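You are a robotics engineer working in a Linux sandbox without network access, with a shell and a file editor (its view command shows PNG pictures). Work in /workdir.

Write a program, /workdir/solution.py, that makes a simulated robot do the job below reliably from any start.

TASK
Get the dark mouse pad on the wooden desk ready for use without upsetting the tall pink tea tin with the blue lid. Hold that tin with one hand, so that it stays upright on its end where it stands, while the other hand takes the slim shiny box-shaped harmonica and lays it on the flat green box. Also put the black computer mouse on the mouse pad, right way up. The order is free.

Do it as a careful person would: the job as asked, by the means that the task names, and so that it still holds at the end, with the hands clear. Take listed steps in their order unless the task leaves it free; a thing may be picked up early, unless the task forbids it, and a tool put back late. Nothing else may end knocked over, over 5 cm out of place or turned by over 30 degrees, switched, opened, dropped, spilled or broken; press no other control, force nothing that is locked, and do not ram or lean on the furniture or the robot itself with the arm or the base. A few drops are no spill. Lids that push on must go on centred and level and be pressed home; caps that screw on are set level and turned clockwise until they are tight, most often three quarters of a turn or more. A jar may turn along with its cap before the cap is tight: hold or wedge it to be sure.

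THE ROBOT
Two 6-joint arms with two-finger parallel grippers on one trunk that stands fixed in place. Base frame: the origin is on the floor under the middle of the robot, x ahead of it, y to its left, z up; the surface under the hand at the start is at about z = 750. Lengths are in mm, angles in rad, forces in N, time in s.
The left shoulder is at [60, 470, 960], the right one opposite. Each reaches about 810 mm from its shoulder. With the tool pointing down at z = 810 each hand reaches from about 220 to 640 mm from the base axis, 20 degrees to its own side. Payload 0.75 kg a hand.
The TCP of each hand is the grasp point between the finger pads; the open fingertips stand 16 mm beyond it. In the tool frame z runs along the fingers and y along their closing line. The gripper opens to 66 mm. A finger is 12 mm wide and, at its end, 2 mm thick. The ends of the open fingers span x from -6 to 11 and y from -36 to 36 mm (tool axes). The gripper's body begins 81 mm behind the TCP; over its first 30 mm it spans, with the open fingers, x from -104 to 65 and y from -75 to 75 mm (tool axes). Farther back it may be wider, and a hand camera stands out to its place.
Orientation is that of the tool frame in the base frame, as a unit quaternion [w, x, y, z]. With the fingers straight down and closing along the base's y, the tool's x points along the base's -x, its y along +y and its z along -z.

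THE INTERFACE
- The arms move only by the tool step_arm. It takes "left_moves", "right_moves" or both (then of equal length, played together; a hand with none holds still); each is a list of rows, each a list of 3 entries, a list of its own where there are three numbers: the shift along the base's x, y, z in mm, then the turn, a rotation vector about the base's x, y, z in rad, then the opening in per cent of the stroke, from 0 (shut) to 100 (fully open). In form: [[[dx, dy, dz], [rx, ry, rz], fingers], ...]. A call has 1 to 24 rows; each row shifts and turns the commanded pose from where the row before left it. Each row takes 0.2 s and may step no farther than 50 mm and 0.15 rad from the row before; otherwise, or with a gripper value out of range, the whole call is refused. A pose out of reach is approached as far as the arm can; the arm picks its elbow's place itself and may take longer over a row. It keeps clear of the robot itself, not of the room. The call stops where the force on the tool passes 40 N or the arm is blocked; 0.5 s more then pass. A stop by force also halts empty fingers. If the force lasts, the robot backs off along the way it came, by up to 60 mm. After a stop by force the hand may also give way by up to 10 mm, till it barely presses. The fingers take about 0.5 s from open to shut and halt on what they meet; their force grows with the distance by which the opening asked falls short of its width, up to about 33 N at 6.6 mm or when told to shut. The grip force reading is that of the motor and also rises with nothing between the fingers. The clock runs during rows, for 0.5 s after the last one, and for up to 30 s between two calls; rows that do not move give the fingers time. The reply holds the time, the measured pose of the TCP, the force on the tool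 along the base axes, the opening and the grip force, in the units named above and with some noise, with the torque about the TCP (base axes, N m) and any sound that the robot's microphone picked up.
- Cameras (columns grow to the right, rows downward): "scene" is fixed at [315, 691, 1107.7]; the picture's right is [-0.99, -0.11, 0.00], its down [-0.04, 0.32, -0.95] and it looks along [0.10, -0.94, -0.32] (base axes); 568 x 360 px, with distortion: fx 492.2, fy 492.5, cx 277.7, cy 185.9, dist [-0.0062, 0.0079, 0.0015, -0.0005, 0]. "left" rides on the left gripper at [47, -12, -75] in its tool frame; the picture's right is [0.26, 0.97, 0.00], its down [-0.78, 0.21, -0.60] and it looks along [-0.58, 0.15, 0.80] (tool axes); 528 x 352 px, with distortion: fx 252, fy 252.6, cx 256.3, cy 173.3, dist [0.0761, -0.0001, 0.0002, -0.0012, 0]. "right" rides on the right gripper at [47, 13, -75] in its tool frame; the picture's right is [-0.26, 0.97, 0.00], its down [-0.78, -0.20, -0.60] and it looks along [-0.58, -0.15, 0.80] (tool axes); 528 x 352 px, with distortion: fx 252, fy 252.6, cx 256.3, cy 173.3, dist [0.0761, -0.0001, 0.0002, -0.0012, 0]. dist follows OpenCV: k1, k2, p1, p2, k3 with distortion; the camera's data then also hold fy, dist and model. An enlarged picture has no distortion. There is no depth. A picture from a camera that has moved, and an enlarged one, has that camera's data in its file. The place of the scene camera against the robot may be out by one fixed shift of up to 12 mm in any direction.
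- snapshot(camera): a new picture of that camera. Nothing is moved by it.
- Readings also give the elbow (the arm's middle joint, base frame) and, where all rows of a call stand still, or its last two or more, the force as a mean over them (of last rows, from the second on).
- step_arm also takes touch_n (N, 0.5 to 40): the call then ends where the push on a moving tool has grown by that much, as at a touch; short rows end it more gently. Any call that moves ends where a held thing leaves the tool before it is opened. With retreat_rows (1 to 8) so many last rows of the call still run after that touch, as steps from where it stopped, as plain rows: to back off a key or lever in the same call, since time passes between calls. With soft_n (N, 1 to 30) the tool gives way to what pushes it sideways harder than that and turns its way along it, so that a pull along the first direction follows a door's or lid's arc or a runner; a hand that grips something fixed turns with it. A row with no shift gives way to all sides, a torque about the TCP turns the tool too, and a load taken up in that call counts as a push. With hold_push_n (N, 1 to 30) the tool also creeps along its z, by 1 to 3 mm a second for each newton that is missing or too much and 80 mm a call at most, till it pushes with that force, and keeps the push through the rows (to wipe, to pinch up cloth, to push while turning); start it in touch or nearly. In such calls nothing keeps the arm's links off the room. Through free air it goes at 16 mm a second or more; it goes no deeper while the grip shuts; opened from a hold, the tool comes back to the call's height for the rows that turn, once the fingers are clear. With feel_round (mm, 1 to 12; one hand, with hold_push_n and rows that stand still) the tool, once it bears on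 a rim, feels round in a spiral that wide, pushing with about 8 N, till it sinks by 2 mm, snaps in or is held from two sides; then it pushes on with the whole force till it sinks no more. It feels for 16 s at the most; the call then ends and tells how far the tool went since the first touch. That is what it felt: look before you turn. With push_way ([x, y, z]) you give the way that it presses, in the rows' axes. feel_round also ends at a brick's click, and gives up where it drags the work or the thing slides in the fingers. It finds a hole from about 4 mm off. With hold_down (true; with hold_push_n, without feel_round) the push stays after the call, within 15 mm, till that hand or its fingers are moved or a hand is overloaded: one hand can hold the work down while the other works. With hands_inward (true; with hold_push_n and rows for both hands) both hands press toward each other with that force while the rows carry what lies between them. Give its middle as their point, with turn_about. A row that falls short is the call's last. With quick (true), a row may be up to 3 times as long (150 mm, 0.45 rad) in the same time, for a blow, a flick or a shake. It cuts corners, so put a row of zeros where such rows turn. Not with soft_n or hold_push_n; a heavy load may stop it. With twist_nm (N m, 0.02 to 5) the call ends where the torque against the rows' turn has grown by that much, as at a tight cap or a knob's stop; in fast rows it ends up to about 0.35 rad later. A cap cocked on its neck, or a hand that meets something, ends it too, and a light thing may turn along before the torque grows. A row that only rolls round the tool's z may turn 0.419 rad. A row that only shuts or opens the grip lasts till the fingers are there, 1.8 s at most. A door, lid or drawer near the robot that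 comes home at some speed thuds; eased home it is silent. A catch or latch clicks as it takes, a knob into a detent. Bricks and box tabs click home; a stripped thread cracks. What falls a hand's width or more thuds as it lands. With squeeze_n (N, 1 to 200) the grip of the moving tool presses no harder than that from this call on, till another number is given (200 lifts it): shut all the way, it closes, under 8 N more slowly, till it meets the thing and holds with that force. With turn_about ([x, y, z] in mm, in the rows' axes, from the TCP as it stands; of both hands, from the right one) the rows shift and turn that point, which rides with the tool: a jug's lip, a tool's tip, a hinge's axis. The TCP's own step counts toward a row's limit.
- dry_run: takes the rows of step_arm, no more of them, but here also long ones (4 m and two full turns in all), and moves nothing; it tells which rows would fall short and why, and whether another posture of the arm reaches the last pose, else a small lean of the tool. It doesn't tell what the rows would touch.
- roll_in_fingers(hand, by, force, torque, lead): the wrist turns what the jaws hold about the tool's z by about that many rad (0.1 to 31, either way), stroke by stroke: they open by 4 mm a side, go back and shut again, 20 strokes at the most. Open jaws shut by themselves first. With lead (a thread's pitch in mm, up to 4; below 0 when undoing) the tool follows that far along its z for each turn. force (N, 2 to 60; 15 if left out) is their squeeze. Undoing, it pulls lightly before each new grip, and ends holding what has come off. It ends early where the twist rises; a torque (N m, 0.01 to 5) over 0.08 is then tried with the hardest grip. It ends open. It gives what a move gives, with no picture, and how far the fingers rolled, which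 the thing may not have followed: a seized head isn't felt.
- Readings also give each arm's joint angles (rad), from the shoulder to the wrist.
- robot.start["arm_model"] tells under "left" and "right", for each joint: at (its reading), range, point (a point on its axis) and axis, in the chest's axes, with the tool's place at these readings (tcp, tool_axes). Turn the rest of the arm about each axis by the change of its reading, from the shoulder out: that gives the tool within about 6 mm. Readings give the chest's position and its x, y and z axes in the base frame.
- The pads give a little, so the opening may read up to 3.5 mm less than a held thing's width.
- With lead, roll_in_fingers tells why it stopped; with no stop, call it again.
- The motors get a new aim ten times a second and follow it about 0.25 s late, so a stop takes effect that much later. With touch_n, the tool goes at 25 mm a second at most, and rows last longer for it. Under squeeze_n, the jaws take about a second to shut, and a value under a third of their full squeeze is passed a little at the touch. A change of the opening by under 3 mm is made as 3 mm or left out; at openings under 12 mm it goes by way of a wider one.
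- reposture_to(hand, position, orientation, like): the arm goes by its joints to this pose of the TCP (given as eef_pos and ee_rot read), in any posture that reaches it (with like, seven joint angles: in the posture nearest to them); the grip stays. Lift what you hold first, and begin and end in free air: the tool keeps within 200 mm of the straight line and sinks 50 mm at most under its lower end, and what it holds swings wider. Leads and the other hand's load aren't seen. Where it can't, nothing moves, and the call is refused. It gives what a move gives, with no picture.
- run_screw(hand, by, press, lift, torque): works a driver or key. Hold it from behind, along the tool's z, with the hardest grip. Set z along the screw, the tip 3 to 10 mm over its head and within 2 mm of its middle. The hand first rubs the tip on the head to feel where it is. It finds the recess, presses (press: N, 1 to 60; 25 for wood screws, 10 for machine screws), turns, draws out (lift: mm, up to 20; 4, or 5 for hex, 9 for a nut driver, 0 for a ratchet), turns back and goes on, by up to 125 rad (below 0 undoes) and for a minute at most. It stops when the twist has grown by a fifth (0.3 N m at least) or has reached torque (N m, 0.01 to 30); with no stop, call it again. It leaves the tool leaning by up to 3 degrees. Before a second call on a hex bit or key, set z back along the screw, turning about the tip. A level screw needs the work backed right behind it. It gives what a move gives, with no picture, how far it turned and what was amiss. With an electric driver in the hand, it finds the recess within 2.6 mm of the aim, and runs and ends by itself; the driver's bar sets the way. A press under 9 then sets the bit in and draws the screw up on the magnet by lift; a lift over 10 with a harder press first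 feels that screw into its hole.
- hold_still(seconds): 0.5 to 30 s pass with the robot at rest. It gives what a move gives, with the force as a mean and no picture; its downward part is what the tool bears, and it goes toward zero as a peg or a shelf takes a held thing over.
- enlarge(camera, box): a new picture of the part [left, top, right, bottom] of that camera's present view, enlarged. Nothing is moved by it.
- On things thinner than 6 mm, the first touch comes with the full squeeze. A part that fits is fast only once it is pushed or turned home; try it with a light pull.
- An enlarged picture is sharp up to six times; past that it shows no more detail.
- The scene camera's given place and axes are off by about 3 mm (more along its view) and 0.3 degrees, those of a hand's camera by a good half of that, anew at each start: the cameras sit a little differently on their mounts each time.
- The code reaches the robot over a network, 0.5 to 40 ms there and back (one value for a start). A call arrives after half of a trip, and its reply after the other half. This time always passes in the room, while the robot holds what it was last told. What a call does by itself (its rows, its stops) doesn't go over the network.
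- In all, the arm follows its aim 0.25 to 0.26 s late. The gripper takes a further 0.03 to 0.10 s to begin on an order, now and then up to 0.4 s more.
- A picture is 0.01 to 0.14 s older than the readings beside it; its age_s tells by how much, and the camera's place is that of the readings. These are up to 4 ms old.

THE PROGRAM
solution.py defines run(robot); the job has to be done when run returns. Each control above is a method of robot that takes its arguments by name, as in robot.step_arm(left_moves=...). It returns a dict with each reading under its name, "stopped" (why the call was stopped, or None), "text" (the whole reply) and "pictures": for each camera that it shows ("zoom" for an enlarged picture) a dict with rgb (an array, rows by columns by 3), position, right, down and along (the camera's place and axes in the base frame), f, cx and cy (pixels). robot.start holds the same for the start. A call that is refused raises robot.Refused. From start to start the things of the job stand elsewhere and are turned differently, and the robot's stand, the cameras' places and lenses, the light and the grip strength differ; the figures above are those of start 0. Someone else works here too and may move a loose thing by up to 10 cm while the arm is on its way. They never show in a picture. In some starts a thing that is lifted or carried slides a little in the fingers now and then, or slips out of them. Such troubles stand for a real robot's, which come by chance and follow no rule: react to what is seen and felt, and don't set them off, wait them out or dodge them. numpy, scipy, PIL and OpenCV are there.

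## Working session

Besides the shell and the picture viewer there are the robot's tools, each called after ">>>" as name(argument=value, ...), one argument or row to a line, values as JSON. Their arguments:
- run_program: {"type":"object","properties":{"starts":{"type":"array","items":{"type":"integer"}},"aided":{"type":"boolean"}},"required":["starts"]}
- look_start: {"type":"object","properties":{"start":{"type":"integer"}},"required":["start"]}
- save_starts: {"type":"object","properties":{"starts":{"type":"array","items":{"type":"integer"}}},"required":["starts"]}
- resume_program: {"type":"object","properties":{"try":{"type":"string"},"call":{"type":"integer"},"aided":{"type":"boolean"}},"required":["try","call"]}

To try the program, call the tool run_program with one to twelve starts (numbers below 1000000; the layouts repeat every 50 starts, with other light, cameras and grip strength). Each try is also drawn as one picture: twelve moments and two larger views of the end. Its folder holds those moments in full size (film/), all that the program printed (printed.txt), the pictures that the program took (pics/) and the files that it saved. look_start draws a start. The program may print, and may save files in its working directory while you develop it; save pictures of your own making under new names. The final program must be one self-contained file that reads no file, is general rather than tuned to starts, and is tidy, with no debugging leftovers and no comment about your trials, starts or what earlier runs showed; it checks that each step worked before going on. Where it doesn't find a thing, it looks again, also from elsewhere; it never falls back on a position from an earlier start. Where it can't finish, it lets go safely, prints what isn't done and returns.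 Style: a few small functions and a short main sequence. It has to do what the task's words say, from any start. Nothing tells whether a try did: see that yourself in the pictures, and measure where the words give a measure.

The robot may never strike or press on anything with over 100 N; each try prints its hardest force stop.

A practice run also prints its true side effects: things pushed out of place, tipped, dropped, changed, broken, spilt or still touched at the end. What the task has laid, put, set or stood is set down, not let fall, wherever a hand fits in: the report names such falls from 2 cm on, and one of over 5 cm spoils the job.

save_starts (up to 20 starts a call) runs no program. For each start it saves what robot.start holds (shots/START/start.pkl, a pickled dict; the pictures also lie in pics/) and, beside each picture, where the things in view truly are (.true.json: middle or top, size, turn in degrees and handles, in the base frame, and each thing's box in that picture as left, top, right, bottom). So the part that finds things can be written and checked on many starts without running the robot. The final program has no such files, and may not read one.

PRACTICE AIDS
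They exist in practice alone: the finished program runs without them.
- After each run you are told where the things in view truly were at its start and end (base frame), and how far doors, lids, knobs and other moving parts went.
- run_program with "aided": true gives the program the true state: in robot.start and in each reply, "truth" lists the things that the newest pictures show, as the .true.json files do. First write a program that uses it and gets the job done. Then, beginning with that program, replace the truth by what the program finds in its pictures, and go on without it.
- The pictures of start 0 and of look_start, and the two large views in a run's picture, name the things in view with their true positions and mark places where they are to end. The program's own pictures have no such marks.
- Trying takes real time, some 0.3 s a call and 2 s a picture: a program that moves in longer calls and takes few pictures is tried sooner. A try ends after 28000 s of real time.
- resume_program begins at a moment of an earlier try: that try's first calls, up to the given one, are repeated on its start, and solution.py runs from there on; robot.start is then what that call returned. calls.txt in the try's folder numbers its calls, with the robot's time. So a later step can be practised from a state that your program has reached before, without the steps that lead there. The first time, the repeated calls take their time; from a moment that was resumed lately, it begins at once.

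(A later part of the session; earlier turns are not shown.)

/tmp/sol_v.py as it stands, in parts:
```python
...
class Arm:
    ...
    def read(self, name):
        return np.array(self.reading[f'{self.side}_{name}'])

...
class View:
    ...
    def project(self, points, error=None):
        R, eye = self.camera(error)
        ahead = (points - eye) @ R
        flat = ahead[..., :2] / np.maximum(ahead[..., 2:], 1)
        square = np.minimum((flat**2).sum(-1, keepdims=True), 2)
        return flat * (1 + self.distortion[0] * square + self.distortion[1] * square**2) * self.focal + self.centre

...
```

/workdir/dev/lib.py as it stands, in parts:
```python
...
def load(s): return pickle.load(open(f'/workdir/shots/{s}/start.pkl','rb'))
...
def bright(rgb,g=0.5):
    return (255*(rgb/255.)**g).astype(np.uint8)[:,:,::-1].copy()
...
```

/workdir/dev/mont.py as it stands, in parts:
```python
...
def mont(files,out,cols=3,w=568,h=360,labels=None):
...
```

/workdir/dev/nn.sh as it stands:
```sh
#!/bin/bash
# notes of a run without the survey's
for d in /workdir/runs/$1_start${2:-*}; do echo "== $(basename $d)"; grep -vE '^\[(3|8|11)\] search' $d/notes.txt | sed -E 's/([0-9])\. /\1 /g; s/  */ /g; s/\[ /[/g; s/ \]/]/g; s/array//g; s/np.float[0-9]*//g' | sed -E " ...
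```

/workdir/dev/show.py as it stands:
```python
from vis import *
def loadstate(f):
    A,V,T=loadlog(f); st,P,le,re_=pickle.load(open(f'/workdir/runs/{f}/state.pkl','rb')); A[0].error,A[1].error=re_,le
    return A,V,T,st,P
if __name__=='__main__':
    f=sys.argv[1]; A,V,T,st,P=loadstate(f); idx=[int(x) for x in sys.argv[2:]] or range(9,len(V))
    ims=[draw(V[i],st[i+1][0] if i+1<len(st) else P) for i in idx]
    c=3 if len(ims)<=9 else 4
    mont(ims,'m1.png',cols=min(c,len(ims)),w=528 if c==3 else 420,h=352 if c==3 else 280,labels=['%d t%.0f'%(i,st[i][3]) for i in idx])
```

>>> run_program(
  starts=[79,50,70,51,53,55,57,62],
  aided=true,
)

```text
start 79: the program ran to its end; ended at 521 s after 170 calls; force stops 0; side effects: none; picture: runs/031_start79/film.png
truly, at the start (base frame, mm): tea tin middle [404.0, 51.0, 809.0], turned 99.0 degrees; harmonica middle [547.0, 60.0, 763.0], turned 124.0 degrees; green string box middle [359.0, -161.0, 755.0], turned 114.0 degrees; wireless mouse middle [535.0, -177.0, 769.0], turned -89.0 degrees; mouse pad top [505.0, 91.0, 753.0], turned -90.0 degrees; computer glass door middle [492.0, -257.0, 958.0], turned to 0.0 degrees (shut 0.0, open 42.0); toy robot middle [363.0, -281.0, 820.0], turned -140.0 degrees; foam windscreen middle [294.0, 292.0, 981.0], turned 136.0 degrees; microphone middle [287.0, 287.0, 949.0], turned to -0.0 degrees (shut -25.0, open 25.0); green string box flap middle [360.0, -161.0, 761.0], turned to -0.0 degrees (shut 0.0, open 150.0); microphone mute button middle [257.0, 275.0, 925.0], slid to -0.0 (shut 0.0, open 2.0); lid middle [404.0, 51.0, 860.0], turned 99.0 degrees; microphone plug middle [269.0, 273.0, 866.0], turned -90.0 degrees; microphone cable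 middle [295.0, 296.0, 868.0]; upper case fan middle [405.0, -460.0, 986.0], turned to 0.0 degrees (shut 0.0, open 360.0); boom head middle [339.0, 347.0, 903.0], turned to -0.0 degrees (shut -45.0, open 12.0)
truly, at the end (base frame, mm): tea tin middle [413.0, 53.0, 809.0], turned 98.0 degrees; harmonica middle [369.0, -161.0, 772.0], turned 162.0 degrees; green string box middle [359.0, -161.0, 755.0], turned 114.0 degrees; wireless mouse middle [572.0, -26.0, 772.0], turned -87.0 degrees; mouse pad top [509.0, 92.0, 753.0], turned -90.0 degrees; foam windscreen middle [294.0, 292.0, 981.0], turned 136.0 degrees; microphone middle [287.0, 287.0, 949.0], turned to -0.0 degrees (shut -25.0, open 25.0); boom head middle [339.0, 347.0, 903.0], turned to -0.0 degrees (shut -45.0, open 12.0); boom upper arm middle [468.0, 480.0, 965.0], turned to 0.0 degrees (shut -12.0, open 45.0); boom upper link middle [483.0, 496.0, 945.0], turned to 0.0 degrees (shut -12.0, open 45.0); upper case fan middle [405.0, -460.0, 986.0], turned to 0.0 degrees (shut 0.0, open 360.0); microphone cable middle [295.0, 296.0, 868.0]; microphone plug middle [269.0, 273.0, 866.0], turned -90.0 degrees; toy robot middle [363.0, -281.0, 820.0], turned -140.0 degrees; lower case fan middle [405.0, -460.0, 864.0], turned to 0.0 degrees (shut 0.0, open 360.0); computer glass door middle [492.0, -257.0, 958.0], turned to 0.0 degrees (shut 0.0, open 42.0)
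truly, parts that move: computer glass door turns from 0 (shut) to 42 (open) degrees: 0 at the start, 0 to 0 on the way, 0 at the end; microphone turns from -25 (shut) to 25 (open) degrees: -0 at the start, -0 to -0 on the way, -0 at the end; green string box flap turns from 0 (shut) to 150 (open) degrees: -0 at the start, -0 to -0 on the way, -0 at the end; microphone mute button slides from 0 (shut) to 2 (open) mm: -0 at the start, -0 to -0 on the way, -0 at the end; upper case fan turns from 0 (shut) to 360 (open) degrees: 0 at the start, 0 to 0 on the way, 0 at the end; boom head turns from -45 (shut) to 12 (open) degrees: -0 at the start, -0 to -0 on the way, -0 at the end; boom upper arm turns from -12 (shut) to 45 (open) degrees: 0 at the start, 0 to 0 on the way, 0 at the end; boom upper link turns from -12 (shut) to 45 (open) degrees: 0 at the start, 0 to 0 on the way, 0 at the end

start 50: the program ran to its end; ended at 400 s after 139 calls; force stops 0; side effects: none; picture: runs/031_start50/film.png
truly, at the start (base frame, mm): tea tin middle [484.0, 79.0, 809.0], turned 43.0 degrees; harmonica middle [598.0, 27.0, 763.0], turned -70.0 degrees; green string box middle [400.0, -200.0, 755.0], turned -90.0 degrees; wireless mouse middle [537.0, -191.0, 769.0], turned -45.0 degrees; mouse pad top [555.0, 41.0, 753.0], turned -90.0 degrees; foam windscreen middle [344.0, 242.0, 981.0], turned 136.0 degrees; microphone mute button middle [307.0, 225.0, 925.0], slid to -0.0 (shut 0.0, open 2.0); microphone middle [337.0, 237.0, 949.0], turned to -0.0 degrees (shut -25.0, open 25.0); microphone plug middle [319.0, 223.0, 866.0], turned -90.0 degrees; green string box flap middle [399.0, -200.0, 761.0], turned to -0.0 degrees (shut 0.0, open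 150.0); microphone cable middle [345.0, 246.0, 868.0]; computer glass door middle [542.0, -307.0, 958.0], turned to 0.0 degrees (shut 0.0, open 42.0); lid middle [484.0, 79.0, 860.0], turned 43.0 degrees; toy robot middle [413.0, -331.0, 820.0], turned -140.0 degrees; boom head middle [389.0, 297.0, 903.0], turned to -0.0 degrees (shut -45.0, open 12.0); mouse back button middle [515.0, -171.0, 769.0], slid to -0.0 (shut 0.0, open 1.0)
truly, at the end (base frame, mm): tea tin middle [492.0, 85.0, 809.0], turned 43.0 degrees; harmonica middle [404.0, -198.0, 772.0], turned -158.0 degrees; green string box middle [401.0, -200.0, 755.0], turned -90.0 degrees; wireless mouse middle [533.0, -42.0, 772.0], turned -63.0 degrees; mouse pad top [558.0, 43.0, 753.0], turned -90.0 degrees; foam windscreen middle [344.0, 242.0, 981.0], turned 136.0 degrees; microphone middle [337.0, 237.0, 949.0], turned to -0.0 degrees (shut -25.0, open 25.0); boom head middle [389.0, 297.0, 903.0], turned to -0.0 degrees (shut -45.0, open 12.0); boom upper arm middle [518.0, 430.0, 965.0], turned to 0.0 degrees (shut -12.0, open 45.0); furry clip microphone middle [567.0, 480.0, 1009.0], turned -90.0 degrees; boom upper link middle [533.0, 446.0, 945.0], turned to 0.0 degrees (shut -12.0, open 45.0); toy robot middle [413.0, -331.0, 820.0], turned -140.0 degrees; microphone cable middle [345.0, 246.0, 868.0]; upper case fan middle [455.0, -510.0, 986.0], turned to 0.0 degrees (shut 0.0, open 360.0); microphone plug middle [319.0, 223.0, 866.0], turned -90.0 degrees; computer glass door middle [542.0, -307.0, 958.0], turned to 0.0 degrees (shut 0.0, open 42.0)
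truly, parts that move: microphone mute button slides from 0 (shut) to 2 (open) mm: -0 at the start, -0 to -0 on the way, -0 at the end; microphone turns from -25 (shut) to 25 (open) degrees: -0 at the start, -0 to -0 on the way, -0 at the end; green string box flap turns from 0 (shut) to 150 (open) degrees: -0 at the start, -0 to -0 on the way, -0 at the end; computer glass door turns from 0 (shut) to 42 (open) degrees: 0 at the start, 0 to 0 on the way, 0 at the end; boom head turns from -45 (shut) to 12 (open) degrees: -0 at the start, -0 to -0 on the way, -0 at the end; mouse back button slides from 0 (shut) to 1 (open) mm: -0 at the start, -0 to -0 on the way, -0 at the end; forward arrow key slides from 0 (shut) to 4 (open) mm: -0 at the start, -0 to -0 on the way, -0 at the end; boom upper arm turns from -12 (shut) to 45 (open) degrees: 0 at the start, 0 to 0 on the way, 0 at the end

start 70: the program ran to its end; ended at 415 s after 146 calls; force stops 0; side effects: none; picture: runs/031_start70/film.png
truly, at the start (base frame, mm): tea tin middle [561.0, 175.0, 809.0], turned 63.0 degrees; harmonica middle [569.0, 28.0, 763.0], turned 130.0 degrees; green string box middle [391.0, -159.0, 755.0], turned -144.0 degrees; wireless mouse middle [622.0, -150.0, 769.0], turned 177.0 degrees; mouse pad top [555.0, 91.0, 753.0], turned -90.0 degrees; microphone middle [337.0, 287.0, 949.0], turned to -0.0 degrees (shut -25.0, open 25.0); foam windscreen middle [344.0, 292.0, 981.0], turned 136.0 degrees; microphone plug middle [319.0, 273.0, 866.0], turned -90.0 degrees; microphone cable middle [345.0, 296.0, 868.0]; lid middle [561.0, 175.0, 860.0], turned 63.0 degrees; boom head middle [389.0, 347.0, 903.0], turned to -0.0 degrees (shut -45.0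, open 12.0); green string box flap middle [390.0, -158.0, 761.0], turned to -0.0 degrees (shut 0.0, open 150.0); toy robot middle [413.0, -281.0, 820.0], turned -140.0 degrees; computer glass door middle [542.0, -257.0, 958.0], turned to 0.0 degrees (shut 0.0, open 42.0); forward arrow key middle [534.0, 267.0, 778.0], slid to -0.0 (shut 0.0, open 4.0); mouse pad middle [555.0, 91.0, 751.0], turned -89.0 degrees
truly, at the end (base frame, mm): tea tin middle [559.0, 168.0, 809.0], turned 64.0 degrees; harmonica middle [393.0, -165.0, 772.0], turned -94.0 degrees; green string box middle [401.0, -138.0, 755.0], turned -148.0 degrees; wireless mouse middle [525.0, 26.0, 772.0], turned -54.0 degrees; mouse pad top [555.0, 88.0, 753.0], turned -90.0 degrees; foam windscreen middle [344.0, 292.0, 981.0], turned 136.0 degrees; microphone middle [337.0, 287.0, 949.0], turned to -0.0 degrees (shut -25.0, open 25.0); boom head middle [389.0, 347.0, 903.0], turned to -0.0 degrees (shut -45.0, open 12.0); boom upper arm middle [518.0, 480.0, 965.0], turned to 0.0 degrees (shut -12.0, open 45.0); microphone cable middle [345.0, 296.0, 868.0]; microphone plug middle [319.0, 273.0, 866.0], turned -90.0 degrees; boom upper link middle [533.0, 496.0, 945.0], turned to 0.0 degrees (shut -12.0, open 45.0); toy robot middle [413.0, -281.0, 820.0], turned -140.0 degrees; lower case fan middle [455.0, -460.0, 864.0], turned to 0.0 degrees (shut 0.0, open 360.0); computer glass door middle [542.0, -257.0, 958.0], turned to 0.0 degrees (shut 0.0, open 42.0); mobile phone middle [386.0, 730.0, 754.0], turned -78.0 degrees
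truly, parts that move: microphone turns from -25 (shut) to 25 (open) degrees: -0 at the start, -0 to -0 on the way, -0 at the end; boom head turns from -45 (shut) to 12 (open) degrees: -0 at the start, -0 to -0 on the way, -0 at the end; green string box flap turns from 0 (shut) to 150 (open) degrees: -0 at the start, -0 to -0 on the way, -0 at the end; computer glass door turns from 0 (shut) to 42 (open) degrees: 0 at the start, 0 to 0 on the way, 0 at the end; forward arrow key slides from 0 (shut) to 4 (open) mm: -0 at the start, -0 to -0 on the way, -0 at the end; end key slides from 0 (shut) to 4 (open) mm: -0 at the start, -0 to -0 on the way, -0 at the end; down arrow key slides from 0 (shut) to 4 (open) mm: -0 at the start, -0 to -0 on the way, -0 at the end; up arrow key slides from 0 (shut) to 4 (open) mm: -0 at the start, -0 to -0 on the way, -0 at the end

start 51: the program ran to its end; ended at 351 s after 131 calls; force stops 0; side effects: none; picture: runs/031_start51/film.png
truly, at the start (base frame, mm): tea tin middle [482.0, 124.0, 809.0], turned 108.0 degrees; harmonica middle [448.0, 1.0, 763.0], turned 143.0 degrees; green string box middle [349.0, -170.0, 755.0], turned 2.0 degrees; wireless mouse middle [480.0, -158.0, 769.0], turned 167.0 degrees; foam windscreen middle [294.0, 292.0, 981.0], turned 136.0 degrees; microphone middle [287.0, 287.0, 949.0], turned to -0.0 degrees (shut -25.0, open 25.0); lid middle [482.0, 124.0, 860.0], turned 108.0 degrees; computer glass door middle [492.0, -257.0, 958.0], turned to 0.0 degrees (shut 0.0, open 42.0); microphone plug middle [269.0, 273.0, 866.0], turned -90.0 degrees; microphone cable middle [295.0, 296.0, 868.0]; toy robot middle [363.0, -281.0, 820.0], turned -140.0 degrees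; boom head middle [339.0, 347.0, 903.0], turned to -0.0 degrees (shut -45.0, open 12.0); green string box flap middle [349.0, -171.0, 761.0], turned to -0.0 degrees (shut 0.0, open 150.0); second mouse button middle [458.0, -184.0, 773.0], slid to -0.0 (shut 0.0, open 1.0); scroll wheel middle [473.0, -189.0, 772.0], turned to 0.0 degrees (shut 0.0, open 360.0); mouse pad middle [505.0, 91.0, 751.0], turned -89.0 degrees
truly, at the end (base frame, mm): tea tin middle [484.0, 120.0, 809.0], turned 108.0 degrees; harmonica middle [350.0, -172.0, 772.0], turned -131.0 degrees; green string box middle [349.0, -170.0, 755.0], turned 2.0 degrees; wireless mouse middle [484.0, 5.0, 772.0], turned -59.0 degrees; mouse pad top [506.0, 89.0, 753.0], turned -90.0 degrees; foam windscreen middle [294.0, 292.0, 981.0], turned 136.0 degrees; boom head middle [339.0, 347.0, 903.0], turned to -0.0 degrees (shut -45.0, open 12.0); boom upper arm middle [468.0, 480.0, 965.0], turned to 0.0 degrees (shut -12.0, open 45.0); microphone middle [287.0, 287.0, 949.0], turned to -0.0 degrees (shut -25.0, open 25.0); furry clip microphone middle [517.0, 530.0, 1009.0], turned -90.0 degrees; boom upper link middle [483.0, 496.0, 945.0], turned to 0.0 degrees (shut -12.0, open 45.0); upper case fan middle [405.0, -460.0, 986.0], turned to 0.0 degrees (shut 0.0, open 360.0); microphone cable middle [295.0, 296.0, 868.0]; microphone plug middle [269.0, 273.0, 866.0], turned -90.0 degrees; toy robot middle [363.0, -281.0, 820.0], turned -140.0 degrees; computer glass door middle [492.0, -257.0, 958.0], turned to 0.0 degrees (shut 0.0, open 42.0)
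truly, parts that move: microphone turns from -25 (shut) to 25 (open) degrees: -0 at the start, -0 to -0 on the way, -0 at the end; computer glass door turns from 0 (shut) to 42 (open) degrees: 0 at the start, 0 to 0 on the way, 0 at the end; boom head turns from -45 (shut) to 12 (open) degrees: -0 at the start, -0 to -0 on the way, -0 at the end; green string box flap turns from 0 (shut) to 150 (open) degrees: -0 at the start, -0 to -0 on the way, -0 at the end; second mouse button slides from 0 (shut) to 1 (open) mm: -0 at the start, -0 to -0 on the way, -0 at the end; scroll wheel turns from 0 (shut) to 360 (open) degrees: 0 at the start, 0 to 0 on the way, 0 at the end; forward arrow key slides from 0 (shut) to 4 (open) mm: -0 at the start, -0 to -0 on the way, -0 at the end; end key slides from 0 (shut) to 4 (open) mm: -0 at the start, -0 to -0 on the way, -0 at the end

start 53: the program ran to its end; ended at 344 s after 135 calls; force stops 0; side effects: none; picture: runs/031_start53/film.png
truly, at the start (base frame, mm): tea tin middle [577.0, 169.0, 809.0], turned 159.0 degrees; harmonica middle [550.0, 21.0, 763.0], turned -173.0 degrees; green string box middle [311.0, -147.0, 755.0], turned 89.0 degrees; wireless mouse middle [438.0, -147.0, 769.0], turned 177.0 degrees; mouse pad top [505.0, 91.0, 753.0], turned -90.0 degrees; foam windscreen middle [294.0, 292.0, 981.0], turned 136.0 degrees; microphone middle [287.0, 287.0, 949.0], turned to -0.0 degrees (shut -25.0, open 25.0); computer glass door middle [492.0, -257.0, 958.0], turned to 0.0 degrees (shut 0.0, open 42.0); microphone cable middle [295.0, 296.0, 868.0]; microphone plug middle [269.0, 273.0, 866.0], turned -90.0 degrees; boom head middle [339.0, 347.0, 903.0], turned to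 -0.0 degrees (shut -45.0, open 12.0); second mouse button middle [420.0, -176.0, 773.0], slid to -0.0 (shut 0.0, open 1.0); scroll wheel middle [436.0, -179.0, 772.0], turned to 0.0 degrees (shut 0.0, open 360.0); main mouse button middle [452.0, -178.0, 774.0], slid to -0.0 (shut 0.0, open 1.0); mouse back button middle [467.0, -147.0, 769.0], slid to -0.0 (shut 0.0, open 1.0); mouse forward button middle [466.0, -163.0, 769.0], slid to -0.0 (shut 0.0, open 1.0)
truly, at the end (base frame, mm): tea tin middle [585.0, 164.0, 809.0], turned 159.0 degrees; harmonica middle [310.0, -148.0, 772.0], turned 44.0 degrees; green string box middle [311.0, -147.0, 755.0], turned 89.0 degrees; wireless mouse middle [479.0, 31.0, 772.0], turned -67.0 degrees; mouse pad top [508.0, 90.0, 753.0], turned -90.0 degrees; foam windscreen middle [294.0, 292.0, 981.0], turned 136.0 degrees; boom head middle [339.0, 347.0, 903.0], turned to -0.0 degrees (shut -45.0, open 12.0); microphone middle [287.0, 287.0, 949.0], turned to -0.0 degrees (shut -25.0, open 25.0); boom upper arm middle [468.0, 480.0, 965.0], turned to 0.0 degrees (shut -12.0, open 45.0); furry clip microphone middle [517.0, 530.0, 1009.0], turned -90.0 degrees; boom upper link middle [483.0, 496.0, 945.0], turned to 0.0 degrees (shut -12.0, open 45.0); upper case fan middle [405.0, -460.0, 986.0], turned to 0.0 degrees (shut 0.0, open 360.0); microphone cable middle [295.0, 296.0, 868.0]; microphone plug middle [269.0, 273.0, 866.0], turned -90.0 degrees; toy robot middle [363.0, -281.0, 820.0], turned -140.0 degrees; lower case fan middle [405.0, -460.0, 864.0], turned to 0.0 degrees (shut 0.0, open 360.0)
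truly, parts that move: microphone turns from -25 (shut) to 25 (open) degrees: -0 at the start, -0 to -0 on the way, -0 at the end; computer glass door turns from 0 (shut) to 42 (open) degrees: 0 at the start, 0 to 0 on the way, 0 at the end; boom head turns from -45 (shut) to 12 (open) degrees: -0 at the start, -0 to -0 on the way, -0 at the end; second mouse button slides from 0 (shut) to 1 (open) mm: -0 at the start, -0 to -0 on the way, -0 at the end; scroll wheel turns from 0 (shut) to 360 (open) degrees: 0 at the start, 0 to 0 on the way, 0 at the end; main mouse button slides from 0 (shut) to 1 (open) mm: -0 at the start, -0 to -0 on the way, -0 at the end; mouse back button slides from 0 (shut) to 1 (open) mm: -0 at the start, -0 to -0 on the way, -0 at the end; mouse forward button slides from 0 (shut) to 1 (open) mm: -0 at the start, -0 to -0 on the way, -0 at the end

start 55: the program ran to its end; ended at 417 s after 157 calls; force stops 0; side effects: none; picture: runs/031_start55/film.png
truly, at the start (base frame, mm): tea tin middle [490.0, 169.0, 809.0], turned -84.0 degrees; harmonica middle [431.0, 11.0, 763.0], turned -79.0 degrees; green string box middle [326.0, -186.0, 755.0], turned 177.0 degrees; wireless mouse middle [477.0, -148.0, 769.0], turned 136.0 degrees; mouse pad top [505.0, 91.0, 753.0], turned -90.0 degrees; computer glass door middle [492.0, -257.0, 958.0], turned to 0.0 degrees (shut 0.0, open 42.0); foam windscreen middle [294.0, 292.0, 981.0], turned 136.0 degrees; microphone middle [287.0, 287.0, 949.0], turned to -0.0 degrees (shut -25.0, open 25.0); toy robot middle [363.0, -281.0, 820.0], turned -140.0 degrees; microphone mute button middle [257.0, 275.0, 925.0], slid to -0.0 (shut 0.0, open 2.0); second mouse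 button middle [445.0, -159.0, 773.0], slid to -0.0 (shut 0.0, open 1.0); scroll wheel middle [455.0, -171.0, 772.0], turned to 0.0 degrees (shut 0.0, open 360.0); main mouse button middle [467.0, -181.0, 774.0], slid to -0.0 (shut 0.0, open 1.0); green string box flap middle [326.0, -185.0, 761.0], turned to -0.0 degrees (shut 0.0, open 150.0); mouse forward button middle [488.0, -179.0, 769.0], slid to -0.0 (shut 0.0, open 1.0); mouse back button middle [499.0, -167.0, 769.0], slid to -0.0 (shut 0.0, open 1.0)
truly, at the end (base frame, mm): tea tin middle [494.0, 162.0, 809.0], turned -81.0 degrees; harmonica middle [329.0, -186.0, 772.0], turned 162.0 degrees; green string box middle [326.0, -186.0, 755.0], turned 177.0 degrees; wireless mouse middle [475.0, 29.0, 772.0], turned -67.0 degrees; mouse pad top [507.0, 90.0, 753.0], turned -90.0 degrees; foam windscreen middle [294.0, 292.0, 981.0], turned 136.0 degrees; boom head middle [339.0, 347.0, 903.0], turned to -0.0 degrees (shut -45.0, open 12.0); microphone middle [287.0, 287.0, 949.0], turned to -0.0 degrees (shut -25.0, open 25.0); boom upper arm middle [468.0, 480.0, 965.0], turned to 0.0 degrees (shut -12.0, open 45.0); furry clip microphone middle [517.0, 530.0, 1009.0], turned -90.0 degrees; boom upper link middle [483.0, 496.0, 945.0], turned to 0.0 degrees (shut -12.0, open 45.0); microphone cable middle [295.0, 296.0, 868.0]; upper case fan middle [405.0, -460.0, 986.0], turned to 0.0 degrees (shut 0.0, open 360.0); microphone plug middle [269.0, 273.0, 866.0], turned -90.0 degrees; toy robot middle [363.0, -281.0, 820.0], turned -140.0 degrees; lower case fan middle [405.0, -460.0, 864.0], turned to 0.0 degrees (shut 0.0, open 360.0)
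truly, parts that move: computer glass door turns from 0 (shut) to 42 (open) degrees: 0 at the start, 0 to 0 on the way, 0 at the end; microphone turns from -25 (shut) to 25 (open) degrees: -0 at the start, -0 to -0 on the way, -0 at the end; microphone mute button slides from 0 (shut) to 2 (open) mm: -0 at the start, -0 to -0 on the way, -0 at the end; second mouse button slides from 0 (shut) to 1 (open) mm: -0 at the start, -0 to -0 on the way, -0 at the end; scroll wheel turns from 0 (shut) to 360 (open) degrees: 0 at the start, 0 to 0 on the way, 0 at the end; main mouse button slides from 0 (shut) to 1 (open) mm: -0 at the start, -0 to -0 on the way, -0 at the end; green string box flap turns from 0 (shut) to 150 (open) degrees: -0 at the start, -0 to -0 on the way, -0 at the end; mouse forward button slides from 0 (shut) to 1 (open) mm: -0 at the start, -0 to -0 on the way, -0 at the end

start 57: the program ran to its end; ended at 354 s after 132 calls; force stops 0; side effects: none; picture: runs/031_start57/film.png
truly, at the start (base frame, mm): tea tin middle [520.0, 188.0, 809.0], turned -107.0 degrees; harmonica middle [544.0, 92.0, 763.0], turned -2.0 degrees; green string box middle [358.0, -186.0, 755.0], turned -89.0 degrees; wireless mouse middle [514.0, -162.0, 769.0], turned -66.0 degrees; mouse pad top [505.0, 91.0, 753.0], turned -90.0 degrees; foam windscreen middle [294.0, 292.0, 981.0], turned 136.0 degrees; microphone middle [287.0, 287.0, 949.0], turned to -0.0 degrees (shut -25.0, open 25.0); microphone mute button middle [257.0, 275.0, 925.0], slid to -0.0 (shut 0.0, open 2.0); microphone plug middle [269.0, 273.0, 866.0], turned -90.0 degrees; microphone cable middle [295.0, 296.0, 868.0]; computer glass door middle [492.0, -257.0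, 958.0], turned to 0.0 degrees (shut 0.0, open 42.0); boom head middle [339.0, 347.0, 903.0], turned to -0.0 degrees (shut -45.0, open 12.0); lid middle [520.0, 188.0, 860.0], turned -107.0 degrees; toy robot middle [363.0, -281.0, 820.0], turned -140.0 degrees; green string box flap middle [357.0, -186.0, 761.0], turned to -0.0 degrees (shut 0.0, open 150.0); forward arrow key middle [484.0, 267.0, 778.0], slid to -0.0 (shut 0.0, open 4.0)
truly, at the end (base frame, mm): tea tin middle [520.0, 178.0, 809.0], turned -105.0 degrees; harmonica middle [361.0, -191.0, 772.0], turned -46.0 degrees; green string box middle [358.0, -186.0, 755.0], turned -89.0 degrees; wireless mouse middle [477.0, 53.0, 772.0], turned -55.0 degrees; foam windscreen middle [294.0, 292.0, 981.0], turned 136.0 degrees; boom head middle [339.0, 347.0, 903.0], turned to -0.0 degrees (shut -45.0, open 12.0); boom upper arm middle [468.0, 480.0, 965.0], turned to 0.0 degrees (shut -12.0, open 45.0); microphone middle [287.0, 287.0, 949.0], turned to -0.0 degrees (shut -25.0, open 25.0); boom upper link middle [483.0, 496.0, 945.0], turned to 0.0 degrees (shut -12.0, open 45.0); furry clip microphone middle [517.0, 530.0, 1009.0], turned -90.0 degrees; upper case fan middle [405.0, -459.0, 986.0], turned to -0.0 degrees (shut 0.0, open 360.0); microphone cable middle [295.0, 296.0, 868.0]; microphone plug middle [269.0, 273.0, 866.0], turned -90.0 degrees; toy robot middle [363.0, -281.0, 820.0], turned -140.0 degrees; lower case fan middle [405.0, -459.0, 864.0], turned to -0.0 degrees (shut 0.0, open 360.0); computer glass door middle [492.0, -257.0, 958.0], turned to 0.0 degrees (shut 0.0, open 42.0)
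truly, parts that move: microphone turns from -25 (shut) to 25 (open) degrees: -0 at the start, -0 to -0 on the way, -0 at the end; microphone mute button slides from 0 (shut) to 2 (open) mm: -0 at the start, -0 to -0 on the way, -0 at the end; computer glass door turns from 0 (shut) to 42 (open) degrees: 0 at the start, 0 to 0 on the way, 0 at the end; boom head turns from -45 (shut) to 12 (open) degrees: -0 at the start, -0 to -0 on the way, -0 at the end; green string box flap turns from 0 (shut) to 150 (open) degrees: -0 at the start, -0 to -0 on the way, -0 at the end; forward arrow key slides from 0 (shut) to 4 (open) mm: -0 at the start, -0 to -0 on the way, -0 at the end; down arrow key slides from 0 (shut) to 4 (open) mm: -0 at the start, -0 to -0 on the way, -0 at the end; end key slides from 0 (shut) to 4 (open) mm: -0 at the start, -0 to -0 on the way, -0 at the end

start 62: the program ran to its end; ended at 358 s after 135 calls; force stops 0; side effects: none; picture: runs/031_start62/film.png
truly, at the start (base frame, mm): tea tin middle [497.0, 141.0, 809.0], turned -87.0 degrees; harmonica middle [541.0, 46.0, 763.0], turned 166.0 degrees; green string box middle [373.0, -165.0, 755.0], turned 83.0 degrees; wireless mouse middle [565.0, -145.0, 769.0], turned -55.0 degrees; mouse pad top [555.0, 91.0, 753.0], turned -90.0 degrees; foam windscreen middle [344.0, 292.0, 981.0], turned 136.0 degrees; microphone middle [337.0, 287.0, 949.0], turned to -0.0 degrees (shut -25.0, open 25.0); microphone mute button middle [307.0, 275.0, 925.0], slid to -0.0 (shut 0.0, open 2.0); microphone plug middle [319.0, 273.0, 866.0], turned -90.0 degrees; lid middle [497.0, 141.0, 860.0], turned -87.0 degrees; green string box flap middle [374.0, -165.0, 761.0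], turned to -0.0 degrees (shut 0.0, open 150.0); computer glass door middle [542.0, -257.0, 958.0], turned to 0.0 degrees (shut 0.0, open 42.0); toy robot middle [413.0, -281.0, 820.0], turned -140.0 degrees; forward arrow key middle [534.0, 267.0, 778.0], slid to -0.0 (shut 0.0, open 4.0); down arrow key middle [534.0, 286.0, 778.0], slid to -0.0 (shut 0.0, open 4.0); end key middle [553.0, 267.0, 780.0], slid to -0.0 (shut 0.0, open 4.0)
truly, at the end (base frame, mm): tea tin middle [496.0, 134.0, 809.0], turned -87.0 degrees; harmonica middle [374.0, -166.0, 772.0], turned 126.0 degrees; green string box middle [373.0, -165.0, 755.0], turned 83.0 degrees; wireless mouse middle [534.0, 27.0, 772.0], turned -56.0 degrees; mouse pad top [555.0, 88.0, 753.0], turned -90.0 degrees; foam windscreen middle [344.0, 292.0, 981.0], turned 136.0 degrees; microphone middle [337.0, 287.0, 949.0], turned to -0.0 degrees (shut -25.0, open 25.0); boom head middle [389.0, 347.0, 903.0], turned to -0.0 degrees (shut -45.0, open 12.0); boom upper arm middle [518.0, 480.0, 965.0], turned to 0.0 degrees (shut -12.0, open 45.0); microphone cable middle [345.0, 296.0, 868.0]; microphone plug middle [319.0, 273.0, 866.0], turned -90.0 degrees; boom upper link middle [533.0, 496.0, 945.0], turned to 0.0 degrees (shut -12.0, open 45.0); furry clip microphone middle [567.0, 530.0, 1009.0], turned -90.0 degrees; upper case fan middle [455.0, -460.0, 986.0], turned to 0.0 degrees (shut 0.0, open 360.0); toy robot middle [413.0, -281.0, 820.0], turned -140.0 degrees; lower case fan middle [455.0, -460.0, 864.0], turned to 0.0 degrees (shut 0.0, open 360.0)
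truly, parts that move: microphone turns from -25 (shut) to 25 (open) degrees: -0 at the start, -0 to -0 on the way, -0 at the end; microphone mute button slides from 0 (shut) to 2 (open) mm: -0 at the start, -0 to -0 on the way, -0 at the end; green string box flap turns from 0 (shut) to 150 (open) degrees: -0 at the start, -0 to -0 on the way, -0 at the end; computer glass door turns from 0 (shut) to 42 (open) degrees: 0 at the start, 0 to 0 on the way, 0 at the end; forward arrow key slides from 0 (shut) to 4 (open) mm: -0 at the start, -0 to -0 on the way, -0 at the end; down arrow key slides from 0 (shut) to 4 (open) mm: -0 at the start, -0 to -0 on the way, -0 at the end; end key slides from 0 (shut) to 4 (open) mm: -0 at the start, -0 to -0 on the way, -0 at the end; back arrow key slides from 0 (shut) to 4 (open) mm: -0 at the start, -0 to -0 on the way, -0 at the end
```

```bash
cd /workdir; for s in 70 57 55 79; do dev/nn.sh 031 $s | grep -v '\] pad' | grep -vE 'close|tin after|held|sunk'; done; cat dev/ev.py
```

```text
== 031_start70
[11] awkward 4.21
[11] tin grip [2.16 0.55 0.29 -0.22] 0.80
[12] pressed 5.09 [1.07 0.36 0.1] [3.8 0.5 13.8] 54.8
[12] grasp harmonica 0.00 [0.98 -0.64 -0.43 -0.58 1.5] 4.22
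[13] down [-1.28 0.61 -0.03] [-11.7 -9.1 11.3]
[13] carry [0.05 -0.25 -3.3 -96.38 -149.94 0 0.08 -0.28] 25.65
[13] set [3.23 0.78 5.22 -0.01 0.02] [-4.6 -6 14.1] 27.0
[16] search box [398.47 -140.39 750 0.56] [0.82]
[19] search harmonica [391.13 -167.57 761 1.5] [0.61]
[20] grasp mouse 0.51 [-0.19 0.55 0.02 -0.02 -12.19] 1054.31
[20] shove (-42, -90, ([-0.05, 0.79, 0.29, 22.74])) 7.96
[23] grasp mouse 0.49 [-0.4 -0.49 0 0 -12.37] 0.67
[24] down [-0.65 -0.42 -0.35] [5.6 6.5 10.1]
[24] carry [-0.43 -0.6 1.31 -0.77 1.6 0 -0.09 0] 0.72
[24] set [0.46 0.87 0.13 0.01 0] [8.7 8.8 7.2] 60.6
== 031_start57
[11] awkward 3.21
[11] tin grip [2.5 0.61 0.13 -0.27] 0.44
[12] pressed 3.18 [-0.37 1.01 1.89] [-9.4 6 15.1] 55.2
[12] grasp harmonica 0.17 [-0.14 0.84 -0.24 0.43 16.42] 3.23
[13] down [-0.57 0.71 -1.64] [-5.3 -9.9 9.4]
[13] carry [0.14 -0.23 -1.17 -3.37 14.19 0 -0.13 -0.06] 2.72
[13] set [1.38 2.29 -0.6 6.28 -0] [-5.6 -12.1 10.7] 27.3
[16] grasp mouse 0.31 [1 -0.62 -0.15 -0.02 -12.04] 40.85
[16] shove (-42, 54, ([-0.72, 0.59, 2.04, 18.03])) 2.80
[20] search mouse [499.53 -111.65 750 6.45] [0.56, 0.65, 0.52, 0.36]
[20] grasp mouse 0.34 [-0.14 -0.41 -0.01 -0.01 -12.89] 0.49
[21] down [-2.07 -0.23 -3.05] [-6.9 -5.3 12]
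[21] carry [-0.4 -0.38 0.42 -0.57 -4.53 0 0.08 -0.11] 0.27
[21] set [-1.19 0.79 -0.63 0.01 -0.01] [4 7.5 6.3] 61.7
== 031_start55
[11] awkward 0.12
[11] tin grip [3.95 0.62 0 0.53] 0.00
[12] pressed 3.00 [1.22 1.02 0.02] [1.5 1.9 15.1] 55.2
[12] grasp harmonica 0.07 [-0.7 -0.19 -0.06 -0 -2.36] 0.13
[13] down [-0.67 1.28 -3.83] [-8.7 -11.9 9]
[13] carry [-0.02 -0.27 -2.08 -30.52 45.83 0.08 0.27 -0.05] 10.03
[13] set [0 0 37.41 0 0] [2.2 3.1 0.4] 0.0
[15] grasp harmonica 0.03 [-0.61 -0.13 -0.02 0 -1.71] 0.04
[16] down [-0.48 0.38 -2.5] [-3.4 -5.9 7.7]
[16] carry [0.43 -0.15 -1.96 -62.21 80.08 0 0.54 0] 11.50
[16] set [1.81 0.52 -0.12 0 -0] [-4.7 -7.4 12.3] 27.0
[19] grasp mouse 0.36 [0.03 -0.16 0.02 0.02 -12.17] 120.79
[19] shove (-42, -54, ([-0.55, 0.49, -3.56, 13.08])) 10.21
[23] search mouse [447.53 -130.26 750 4.41] [0.73, 0.64]
[23] grasp mouse 0.36 [0.81 -0.34 0.02 0.02 -12.39] 1.95
[24] down [1.46 0.78 -0.91] [10.2 11.6 13.5]
[24] carry [-0.45 -0.57 2.31 -14.65 -10.1 0 0.18 0.22] 1.55
[24] set [4.78 7.25 15.27 0.01 0.01] [-4.4 -9.2 18.9] 55.6
== 031_start79
[11] awkward 18.09
[11] shove (38, 54, ([-1.25, 0.48, -2.2 , 10.3])) 4.15
[11] tin grip [0.15 0.62 -0 -0.32] 0.00
[12] pressed 1.18 [0.95 -1.87 0.15] [-8.8 -19.6 10.5] 55.0
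[12] awkward 19.65
[12] shove (38, 54, ([-1.33, 0.59, 1.31, 11.53])) 4.40
[14] awkward 3.90
[14] tin grip [0.23 0.85 -0.26 -1] 7.70
[15] pressed 2.93 [-2.42 0.02 -0.62] [-5.5 7.2 14.7] 56.0
[15] grasp harmonica 0.00 [-0.12 0.58 -0.34 0.58 -28.8] 4.76
[16] down [-0.74 2.07 -2.73] [-15.2 -15.3 10.7]
[16] carry [0.54 0.37 -0.48 -19.75 -29.97 0 -0.05 -0.11] 2.39
[16] set [3.46 2.46 3.35 6.28 -0.01] [-7.7 -11.4 14.4] 27.2
[19] grasp mouse 0.62 [0.94 -0.62 -0.15 -0.02 -12.58] 9.08
[19] shove (-42, 22, ([-0.78, 0.59, 1.84, 17.2])) 2.81
[21] grasp mouse 0.62 [-0.08 -0.67 -0.01 -0.02 -13] 1.27
[22] down [-1.49 0.11 -3.58] [-2.5 -2.2 9.3]
[22] carry [1 -0.97 0.25 -21.32 -46.29 17.8 -0.32 -0.29] 9.64
[22] set [1.38 2.04 5.75 0.01 0.01] [-8.7 -8.8 10] 60.0
"""things that moved while no fingertip was near"""
import pickle,sys,numpy as np,glob
for f in sorted(glob.glob(f'../runs/{sys.argv[1]}*/steps.pkl')):
    try: S=pickle.load(open(f,'rb'))
    except Exception: continue
    last={}; near={}
    for s in S or []:
        for k in last: near[k]=min([near.get(k,999)]+[np.linalg.norm(s['r'][h+'_eef_pos']-last[k]) for h in('left','right')])
        for k,v in s.get('truth',{}).items():
            if not isinstance(v,tuple) or k=='mouse pad': continue
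            x=np.array(v[0])
            if k in last and np.linalg.norm(x-last[k])>15 and near[k]>75: print(f.split('/')[2],'%.0f'%s['t'],k,(x-last[k]).round(),'near %.0f'%near[k])
            last[k]=x; near[k]=min(np.linalg.norm(s['r'][h+'_eef_pos']-x) for h in('left','right'))
```

```bash
cd /workdir/dev; python ev.py 031; python - <<'E'
import pickle,numpy as np
np.set_printoptions(precision=2,suppress=True,linewidth=200)
S=pickle.load(open('../runs/031_start70/steps.pkl','rb'))
for s in S:
    if s['side']=='right' and 13<=s['views']<=14:
        R,p=s['pose']; T=s['truth']; tips=p+(np.array([5,0,16])+[[0,s['r']['right_grip_width']/2,0],[0,-s['r']['right_grip_width']/2,0]])@R.T
        print('%.0f'%s['t'],s['n'],'tcp',p.round(),'z',R[:,2],'tips z',tips[:,2].round(),'w',s['r']['right_grip_width'],'har',T.get('harmonica'),'box',T.get('green string box'),'q',np.delete(s['r']['right_joint angles'],2),s['r']['right_wrist_force'])
E
```

```text
133 11 tcp [555.  14. 814.] z [ 0.26  0.64 -0.73] tips z [816. 794.] w 54.0 har ([569.0, 27.0, 763.0], 130.0, 0) box ([391.0, -159.0, 755.0], -144.0, 0) q [0.67 1.03 0.89 0.66 0.6  1.6 ] [-20.2, -14.8, 5.8]
135 4 tcp [561.  15. 811.] z [ 0.27  0.63 -0.72] tips z [814. 791.] w 54.0 har ([569.0, 27.0, 763.0], 130.0, 0) box ([391.0, -159.0, 755.0], -144.0, 0) q [0.67 1.06 0.85 0.63 0.6  1.62] [-23.6, -16.7, 5.1]
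136 5 tcp [561.  15. 798.] z [ 0.27  0.63 -0.73] tips z [801. 778.] w 54.0 har ([569.0, 26.0, 763.0], 130.0, 0) box ([391.0, -159.0, 755.0], -144.0, 0) q [0.67 1.08 0.85 0.65 0.59 1.6 ] [-12.4, -8.1, 6.7]
138 7 tcp [562.  13. 781.] z [ 0.26  0.63 -0.73] tips z [783. 761.] w 54.0 har ([569.0, 26.0, 763.0], 130.0, 0) box ([391.0, -159.0, 755.0], -144.0, 0) q [0.66 1.12 0.83 0.65 0.59 1.6 ] [-20.9, -14.7, 7.3]
140 6 tcp [563.  13. 780.] z [ 0.26  0.63 -0.73] tips z [782. 760.] w 54.0 har ([569.0, 26.0, 763.0], 130.0, 0) box ([391.0, -159.0, 755.0], -144.0, 0) q [0.66 1.13 0.82 0.66 0.58 1.6 ] [-11.7, -9.1, 11.3]
141 3 tcp [562.  15. 778.] z [ 0.26  0.63 -0.73] tips z [779. 760.] w 45.4 har ([569.0, 26.0, 763.0], 130.0, 0) box ([391.0, -159.0, 755.0], -144.0, 0) q [0.66 1.13 0.83 0.67 0.58 1.59] [-2.1, -0.9, 7.9]
144 8 tcp [562.  15. 779.] z [ 0.26  0.63 -0.73] tips z [779. 761.] w 45.4 har ([569.0, 27.0, 763.0], 130.0, 0) box ([391.0, -159.0, 755.0], -144.0, 0) q [0.66 1.13 0.83 0.67 0.58 1.6 ] [-17.5, -12.2, 12.0]
145 3 tcp [564.  15. 779.] z [ 0.27  0.63 -0.73] tips z [779. 762.] w 42.0 har ([569.0, 27.0, 763.0], 130.0, 0) box ([391.0, -159.0, 755.0], -144.0, 0) q [0.66 1.13 0.82 0.66 0.58 1.59] [6.0, 4.7, 7.5]
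148 9 tcp [564.  15. 779.] z [ 0.27  0.63 -0.73] tips z [779. 762.] w 41.2 har ([569.0, 27.0, 763.0], 129.0, 0) box ([391.0, -159.0, 755.0], -144.0, 0) q [0.66 1.13 0.82 0.66 0.58 1.59] [-14.4, -10.3, 9.1]
149 3 tcp [565.  14. 780.] z [ 0.27  0.63 -0.73] tips z [778. 764.] w 32.8 har ([568.0, 29.0, 763.0], 114.0, 0) box ([391.0, -159.0, 755.0], -144.0, 0) q [0.66 1.13 0.82 0.66 0.58 1.59] [1.2, -1.7, 12.7]
156 12 tcp [566.  13. 800.] z [ 0.27  0.63 -0.73] tips z [797. 785.] w 28.0 har ([571.0, 32.0, 779.0], 103.0, 12) box ([391.0, -159.0, 755.0], -144.0, 0) q [0.66 1.1  0.81 0.62 0.61 1.64] [17.6, 12.6, -10.6]
202 208 tcp [ 381. -201.  825.] z [ 0.65 -0.34 -0.68] tips z [823. 809.] w 27.2 har ([402.0, -204.0, 808.0], 17.0, 30) box ([391.0, -159.0, 755.0], -144.0, 0) q [ 1.04  0.51  1.95 -1.02  0.98 -1.62] [6.4, 9.6, -10.3]
215 57 tcp [ 386. -154.  804.] z [-0.04 -0.63 -0.77] tips z [795. 795.] w 27.2 har ([387.0, -171.0, 785.0], -92.0, 15) box ([402.0, -138.0, 755.0], -148.0, 0) q [ 0.91  0.97  1.02 -0.32  1.72 -0.54] [-14.5, -19.6, 6.0]
218 11 tcp [ 393. -147.  802.] z [-0.01 -0.57 -0.82] tips z [791. 792.] w 27.2 har ([394.0, -162.0, 781.0], -94.0, 9) box ([402.0, -138.0, 755.0], -148.0, 0) q [ 0.91  0.94  1.06 -0.31  1.64 -0.51] [-14.8, -18.6, 2.8]
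220 9 tcp [ 392. -152.  793.] z [-0.02 -0.59 -0.8 ] tips z [783. 783.] w 27.0 har ([393.0, -165.0, 772.0], -94.0, 1) box ([402.0, -138.0, 755.0], -148.0, 0) q [ 0.9   0.97  1.05 -0.32  1.65 -0.52] [-4.6, -6.0, 14.1]
221 2 tcp [ 393. -151.  793.] z [-0.02 -0.59 -0.81] tips z [783. 784.] w 27.0 har ([393.0, -165.0, 772.0], -94.0, 1) box ([401.0, -138.0, 755.0], -148.0, 0) q [ 0.9   0.97  1.04 -0.32  1.65 -0.52] [-5.0, -6.1, 8.7]
223 3 tcp [ 392. -151.  791.] z [-0.03 -0.59 -0.81] tips z [781. 782.] w 42.0 har ([393.0, -165.0, 772.0], -94.0, 0) box ([401.0, -138.0, 755.0], -148.0, 0) q [ 0.9   0.97  1.04 -0.31  1.65 -0.52] [4.7, 4.9, 3.6]
225 9 tcp [ 391. -150.  836.] z [-0.03 -0.59 -0.8 ] tips z [826. 827.] w 42.0 har ([393.0, -165.0, 772.0], -94.0, 0) box ([401.0, -138.0, 755.0], -148.0, 0) q [ 0.9   0.9   1.02 -0.31  1.74 -0.55] [-0.5, 0.1, -7.7]
227 8 tcp [ 407. -135.  944.] z [-0.16 -0.28 -0.95] tips z [932. 929.] w 42.0 har ([393.0, -165.0, 772.0], -94.0, 0) box ([401.0, -138.0, 755.0], -148.0, 0) q [ 0.79  0.74  0.87 -0.05  1.84 -0.53] [8.1, 8.4, -3.7]
230 7 tcp [ 397. -137.  985.] z [-0.07 -0.26 -0.96] tips z [973. 970.] w 42.0 har ([393.0, -165.0, 772.0], -94.0, 0) box ([401.0, -138.0, 755.0], -148.0, 0) q [ 0.82  0.62  0.94 -0.1   1.82 -0.76] [12.9, 12.7, -0.3]
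```

```bash
cd /workdir/dev; python - <<'E'
import glob,re,numpy as np
Q={'har_box':[],'har':[],'mouse_pad':[],'mouse':[],'tin':[],'box':[],'pad':[]}
for f in sorted(glob.glob('../runs/0[23]*/notes.txt')):
    if int(f.split('/')[2][:3])<26: continue
    L=open(f).read().split('\n'); prev=''
    for l in L:
        m=re.match(r'\[(\d+)\] close (\w+) \[.*?\] \[.*?\] ([-\d.]+) ([\d.]+)',l)
        if m:
            k=m[2]; key={'harmonica':'har_box' if prev=='box' else 'har','mouse':'mouse_pad' if prev=='pad' else 'mouse'}.get(k,k); Q[key].append((float(m[3]),f.split('/')[2][1:].replace('start','')+':'+m[1])); prev=k
for k,v in Q.items():
    v.sort(); print(k,len(v),'median %.2f'%v[len(v)//2][0],v[:10])
E
```

```text
har_box 54 median 0.68 [(0.44, '28_31:26'), (0.49, '28_37:23'), (0.5, '26_38:16'), (0.5, '31_51:25'), (0.54, '28_31:15'), (0.56, '31_51:15'), (0.56, '31_53:15'), (0.57, '28_37:15'), (0.57, '30_27:36'), (0.57, '31_53:26')]
har 41 median 0.74 [(0.52, '31_53:13'), (0.56, '26_20:11'), (0.57, '28_33:13'), (0.63, '30_29:18'), (0.64, '31_70:13'), (0.65, '31_79:16'), (0.66, '29_27:13'), (0.66, '30_27:13'), (0.67, '31_62:13'), (0.68, '28_32:13')]
mouse_pad 37 median 0.54 [(0.12, '27_16:26'), (0.42, '26_39:21'), (0.47, '27_16:31'), (0.48, '26_30:21'), (0.48, '30_29:27'), (0.49, '27_35:21'), (0.49, '28_31:24'), (0.49, '28_33:19'), (0.49, '29_29:23'), (0.5, '26_38:27')]
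mouse 83 median 0.64 [(0.0, '26_20:14'), (0.0, '26_39:14'), (0.0, '31_70:21'), (0.24, '26_20:16'), (0.3, '31_57:18'), (0.33, '26_30:18'), (0.33, '28_26:18'), (0.43, '28_33:17'), (0.45, '28_31:19'), (0.47, '28_37:19')]
tin 59 median 0.88 [(0.46, '27_16:21'), (0.5, '29_29:15'), (0.57, '27_16:17'), (0.59, '27_16:12'), (0.73, '31_57:16'), (0.77, '27_10:16'), (0.77, '28_37:16'), (0.79, '27_14:18'), (0.79, '30_29:17'), (0.8, '27_15:16')]
box 54 median 0.86 [(0.76, '31_70:14'), (0.79, '27_19:14'), (0.8, '27_16:19'), (0.8, '27_19:20'), (0.8, '27_35:14'), (0.8, '27_35:22'), (0.8, '31_51:14'), (0.81, '26_38:12'), (0.81, '31_53:25'), (0.82, '27_16:32')]
pad 37 median 0.85 [(0.6, '28_22:18'), (0.7, '30_27:27'), (0.77, '27_16:30'), (0.77, '28_21:18'), (0.8, '27_15:18'), (0.81, '27_16:25'), (0.82, '26_30:20'), (0.82, '28_33:18'), (0.82, '31_70:25'), (0.83, '26_36:17')]
```

```bash
cd /workdir/dev; export OMP_NUM_THREADS=1 OPENBLAS_NUM_THREADS=1; cat > hb.py <<'E'
from show import *
import re
def collect():
    D=[]
    for f in sorted(glob.glob('../runs/0[23]*/notes.txt')):
        run=f.split('/')[2]
        if int(run[:3])<26: continue
        prev=''; idx=[]
        for l in open(f):
            m=re.match(r'\[(\d+)\] close (\w+) \[.*?\] \[.*?\] ([-\d.]+) ([\d.]+)',l)
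            if m:
                if m[2]=='harmonica' and prev=='box': idx.append((int(m[1])-1,float(m[3])))
                prev=m[2]
        if not idx: continue
        A,V,T,st,P=loadstate(run)
        for i,q in idx:
            pl=dict(st[i+1][0] if i+1<len(st) else P)
            if pl['harmonica'][2]>=761: D.append((run,i,q,V[i],pl))
    return D
if __name__=='__main__':
    D=collect(); D.sort(key=lambda d:d[2]); ims=[]
    for run,i,q,v,pl in D[:8]+D[-4:]:
        c=v.project(pl['harmonica'][None,:3])[0].astype(int); im=np.pad(v.rgb,((90,90),(90,90),(0,0)))[c[1]+10:c[1]+170,c[0]+10:c[0]+170]; ims.append(bright(im,.8))
    mont(ims,'/workdir/m1.png',cols=6,w=240,h=240,labels=['%s %.2f'%(d[0][1:].replace('start',''),d[2]) for d in D[:8]+D[-4:]])
E
python hb.py
```

```text
(no output)
```

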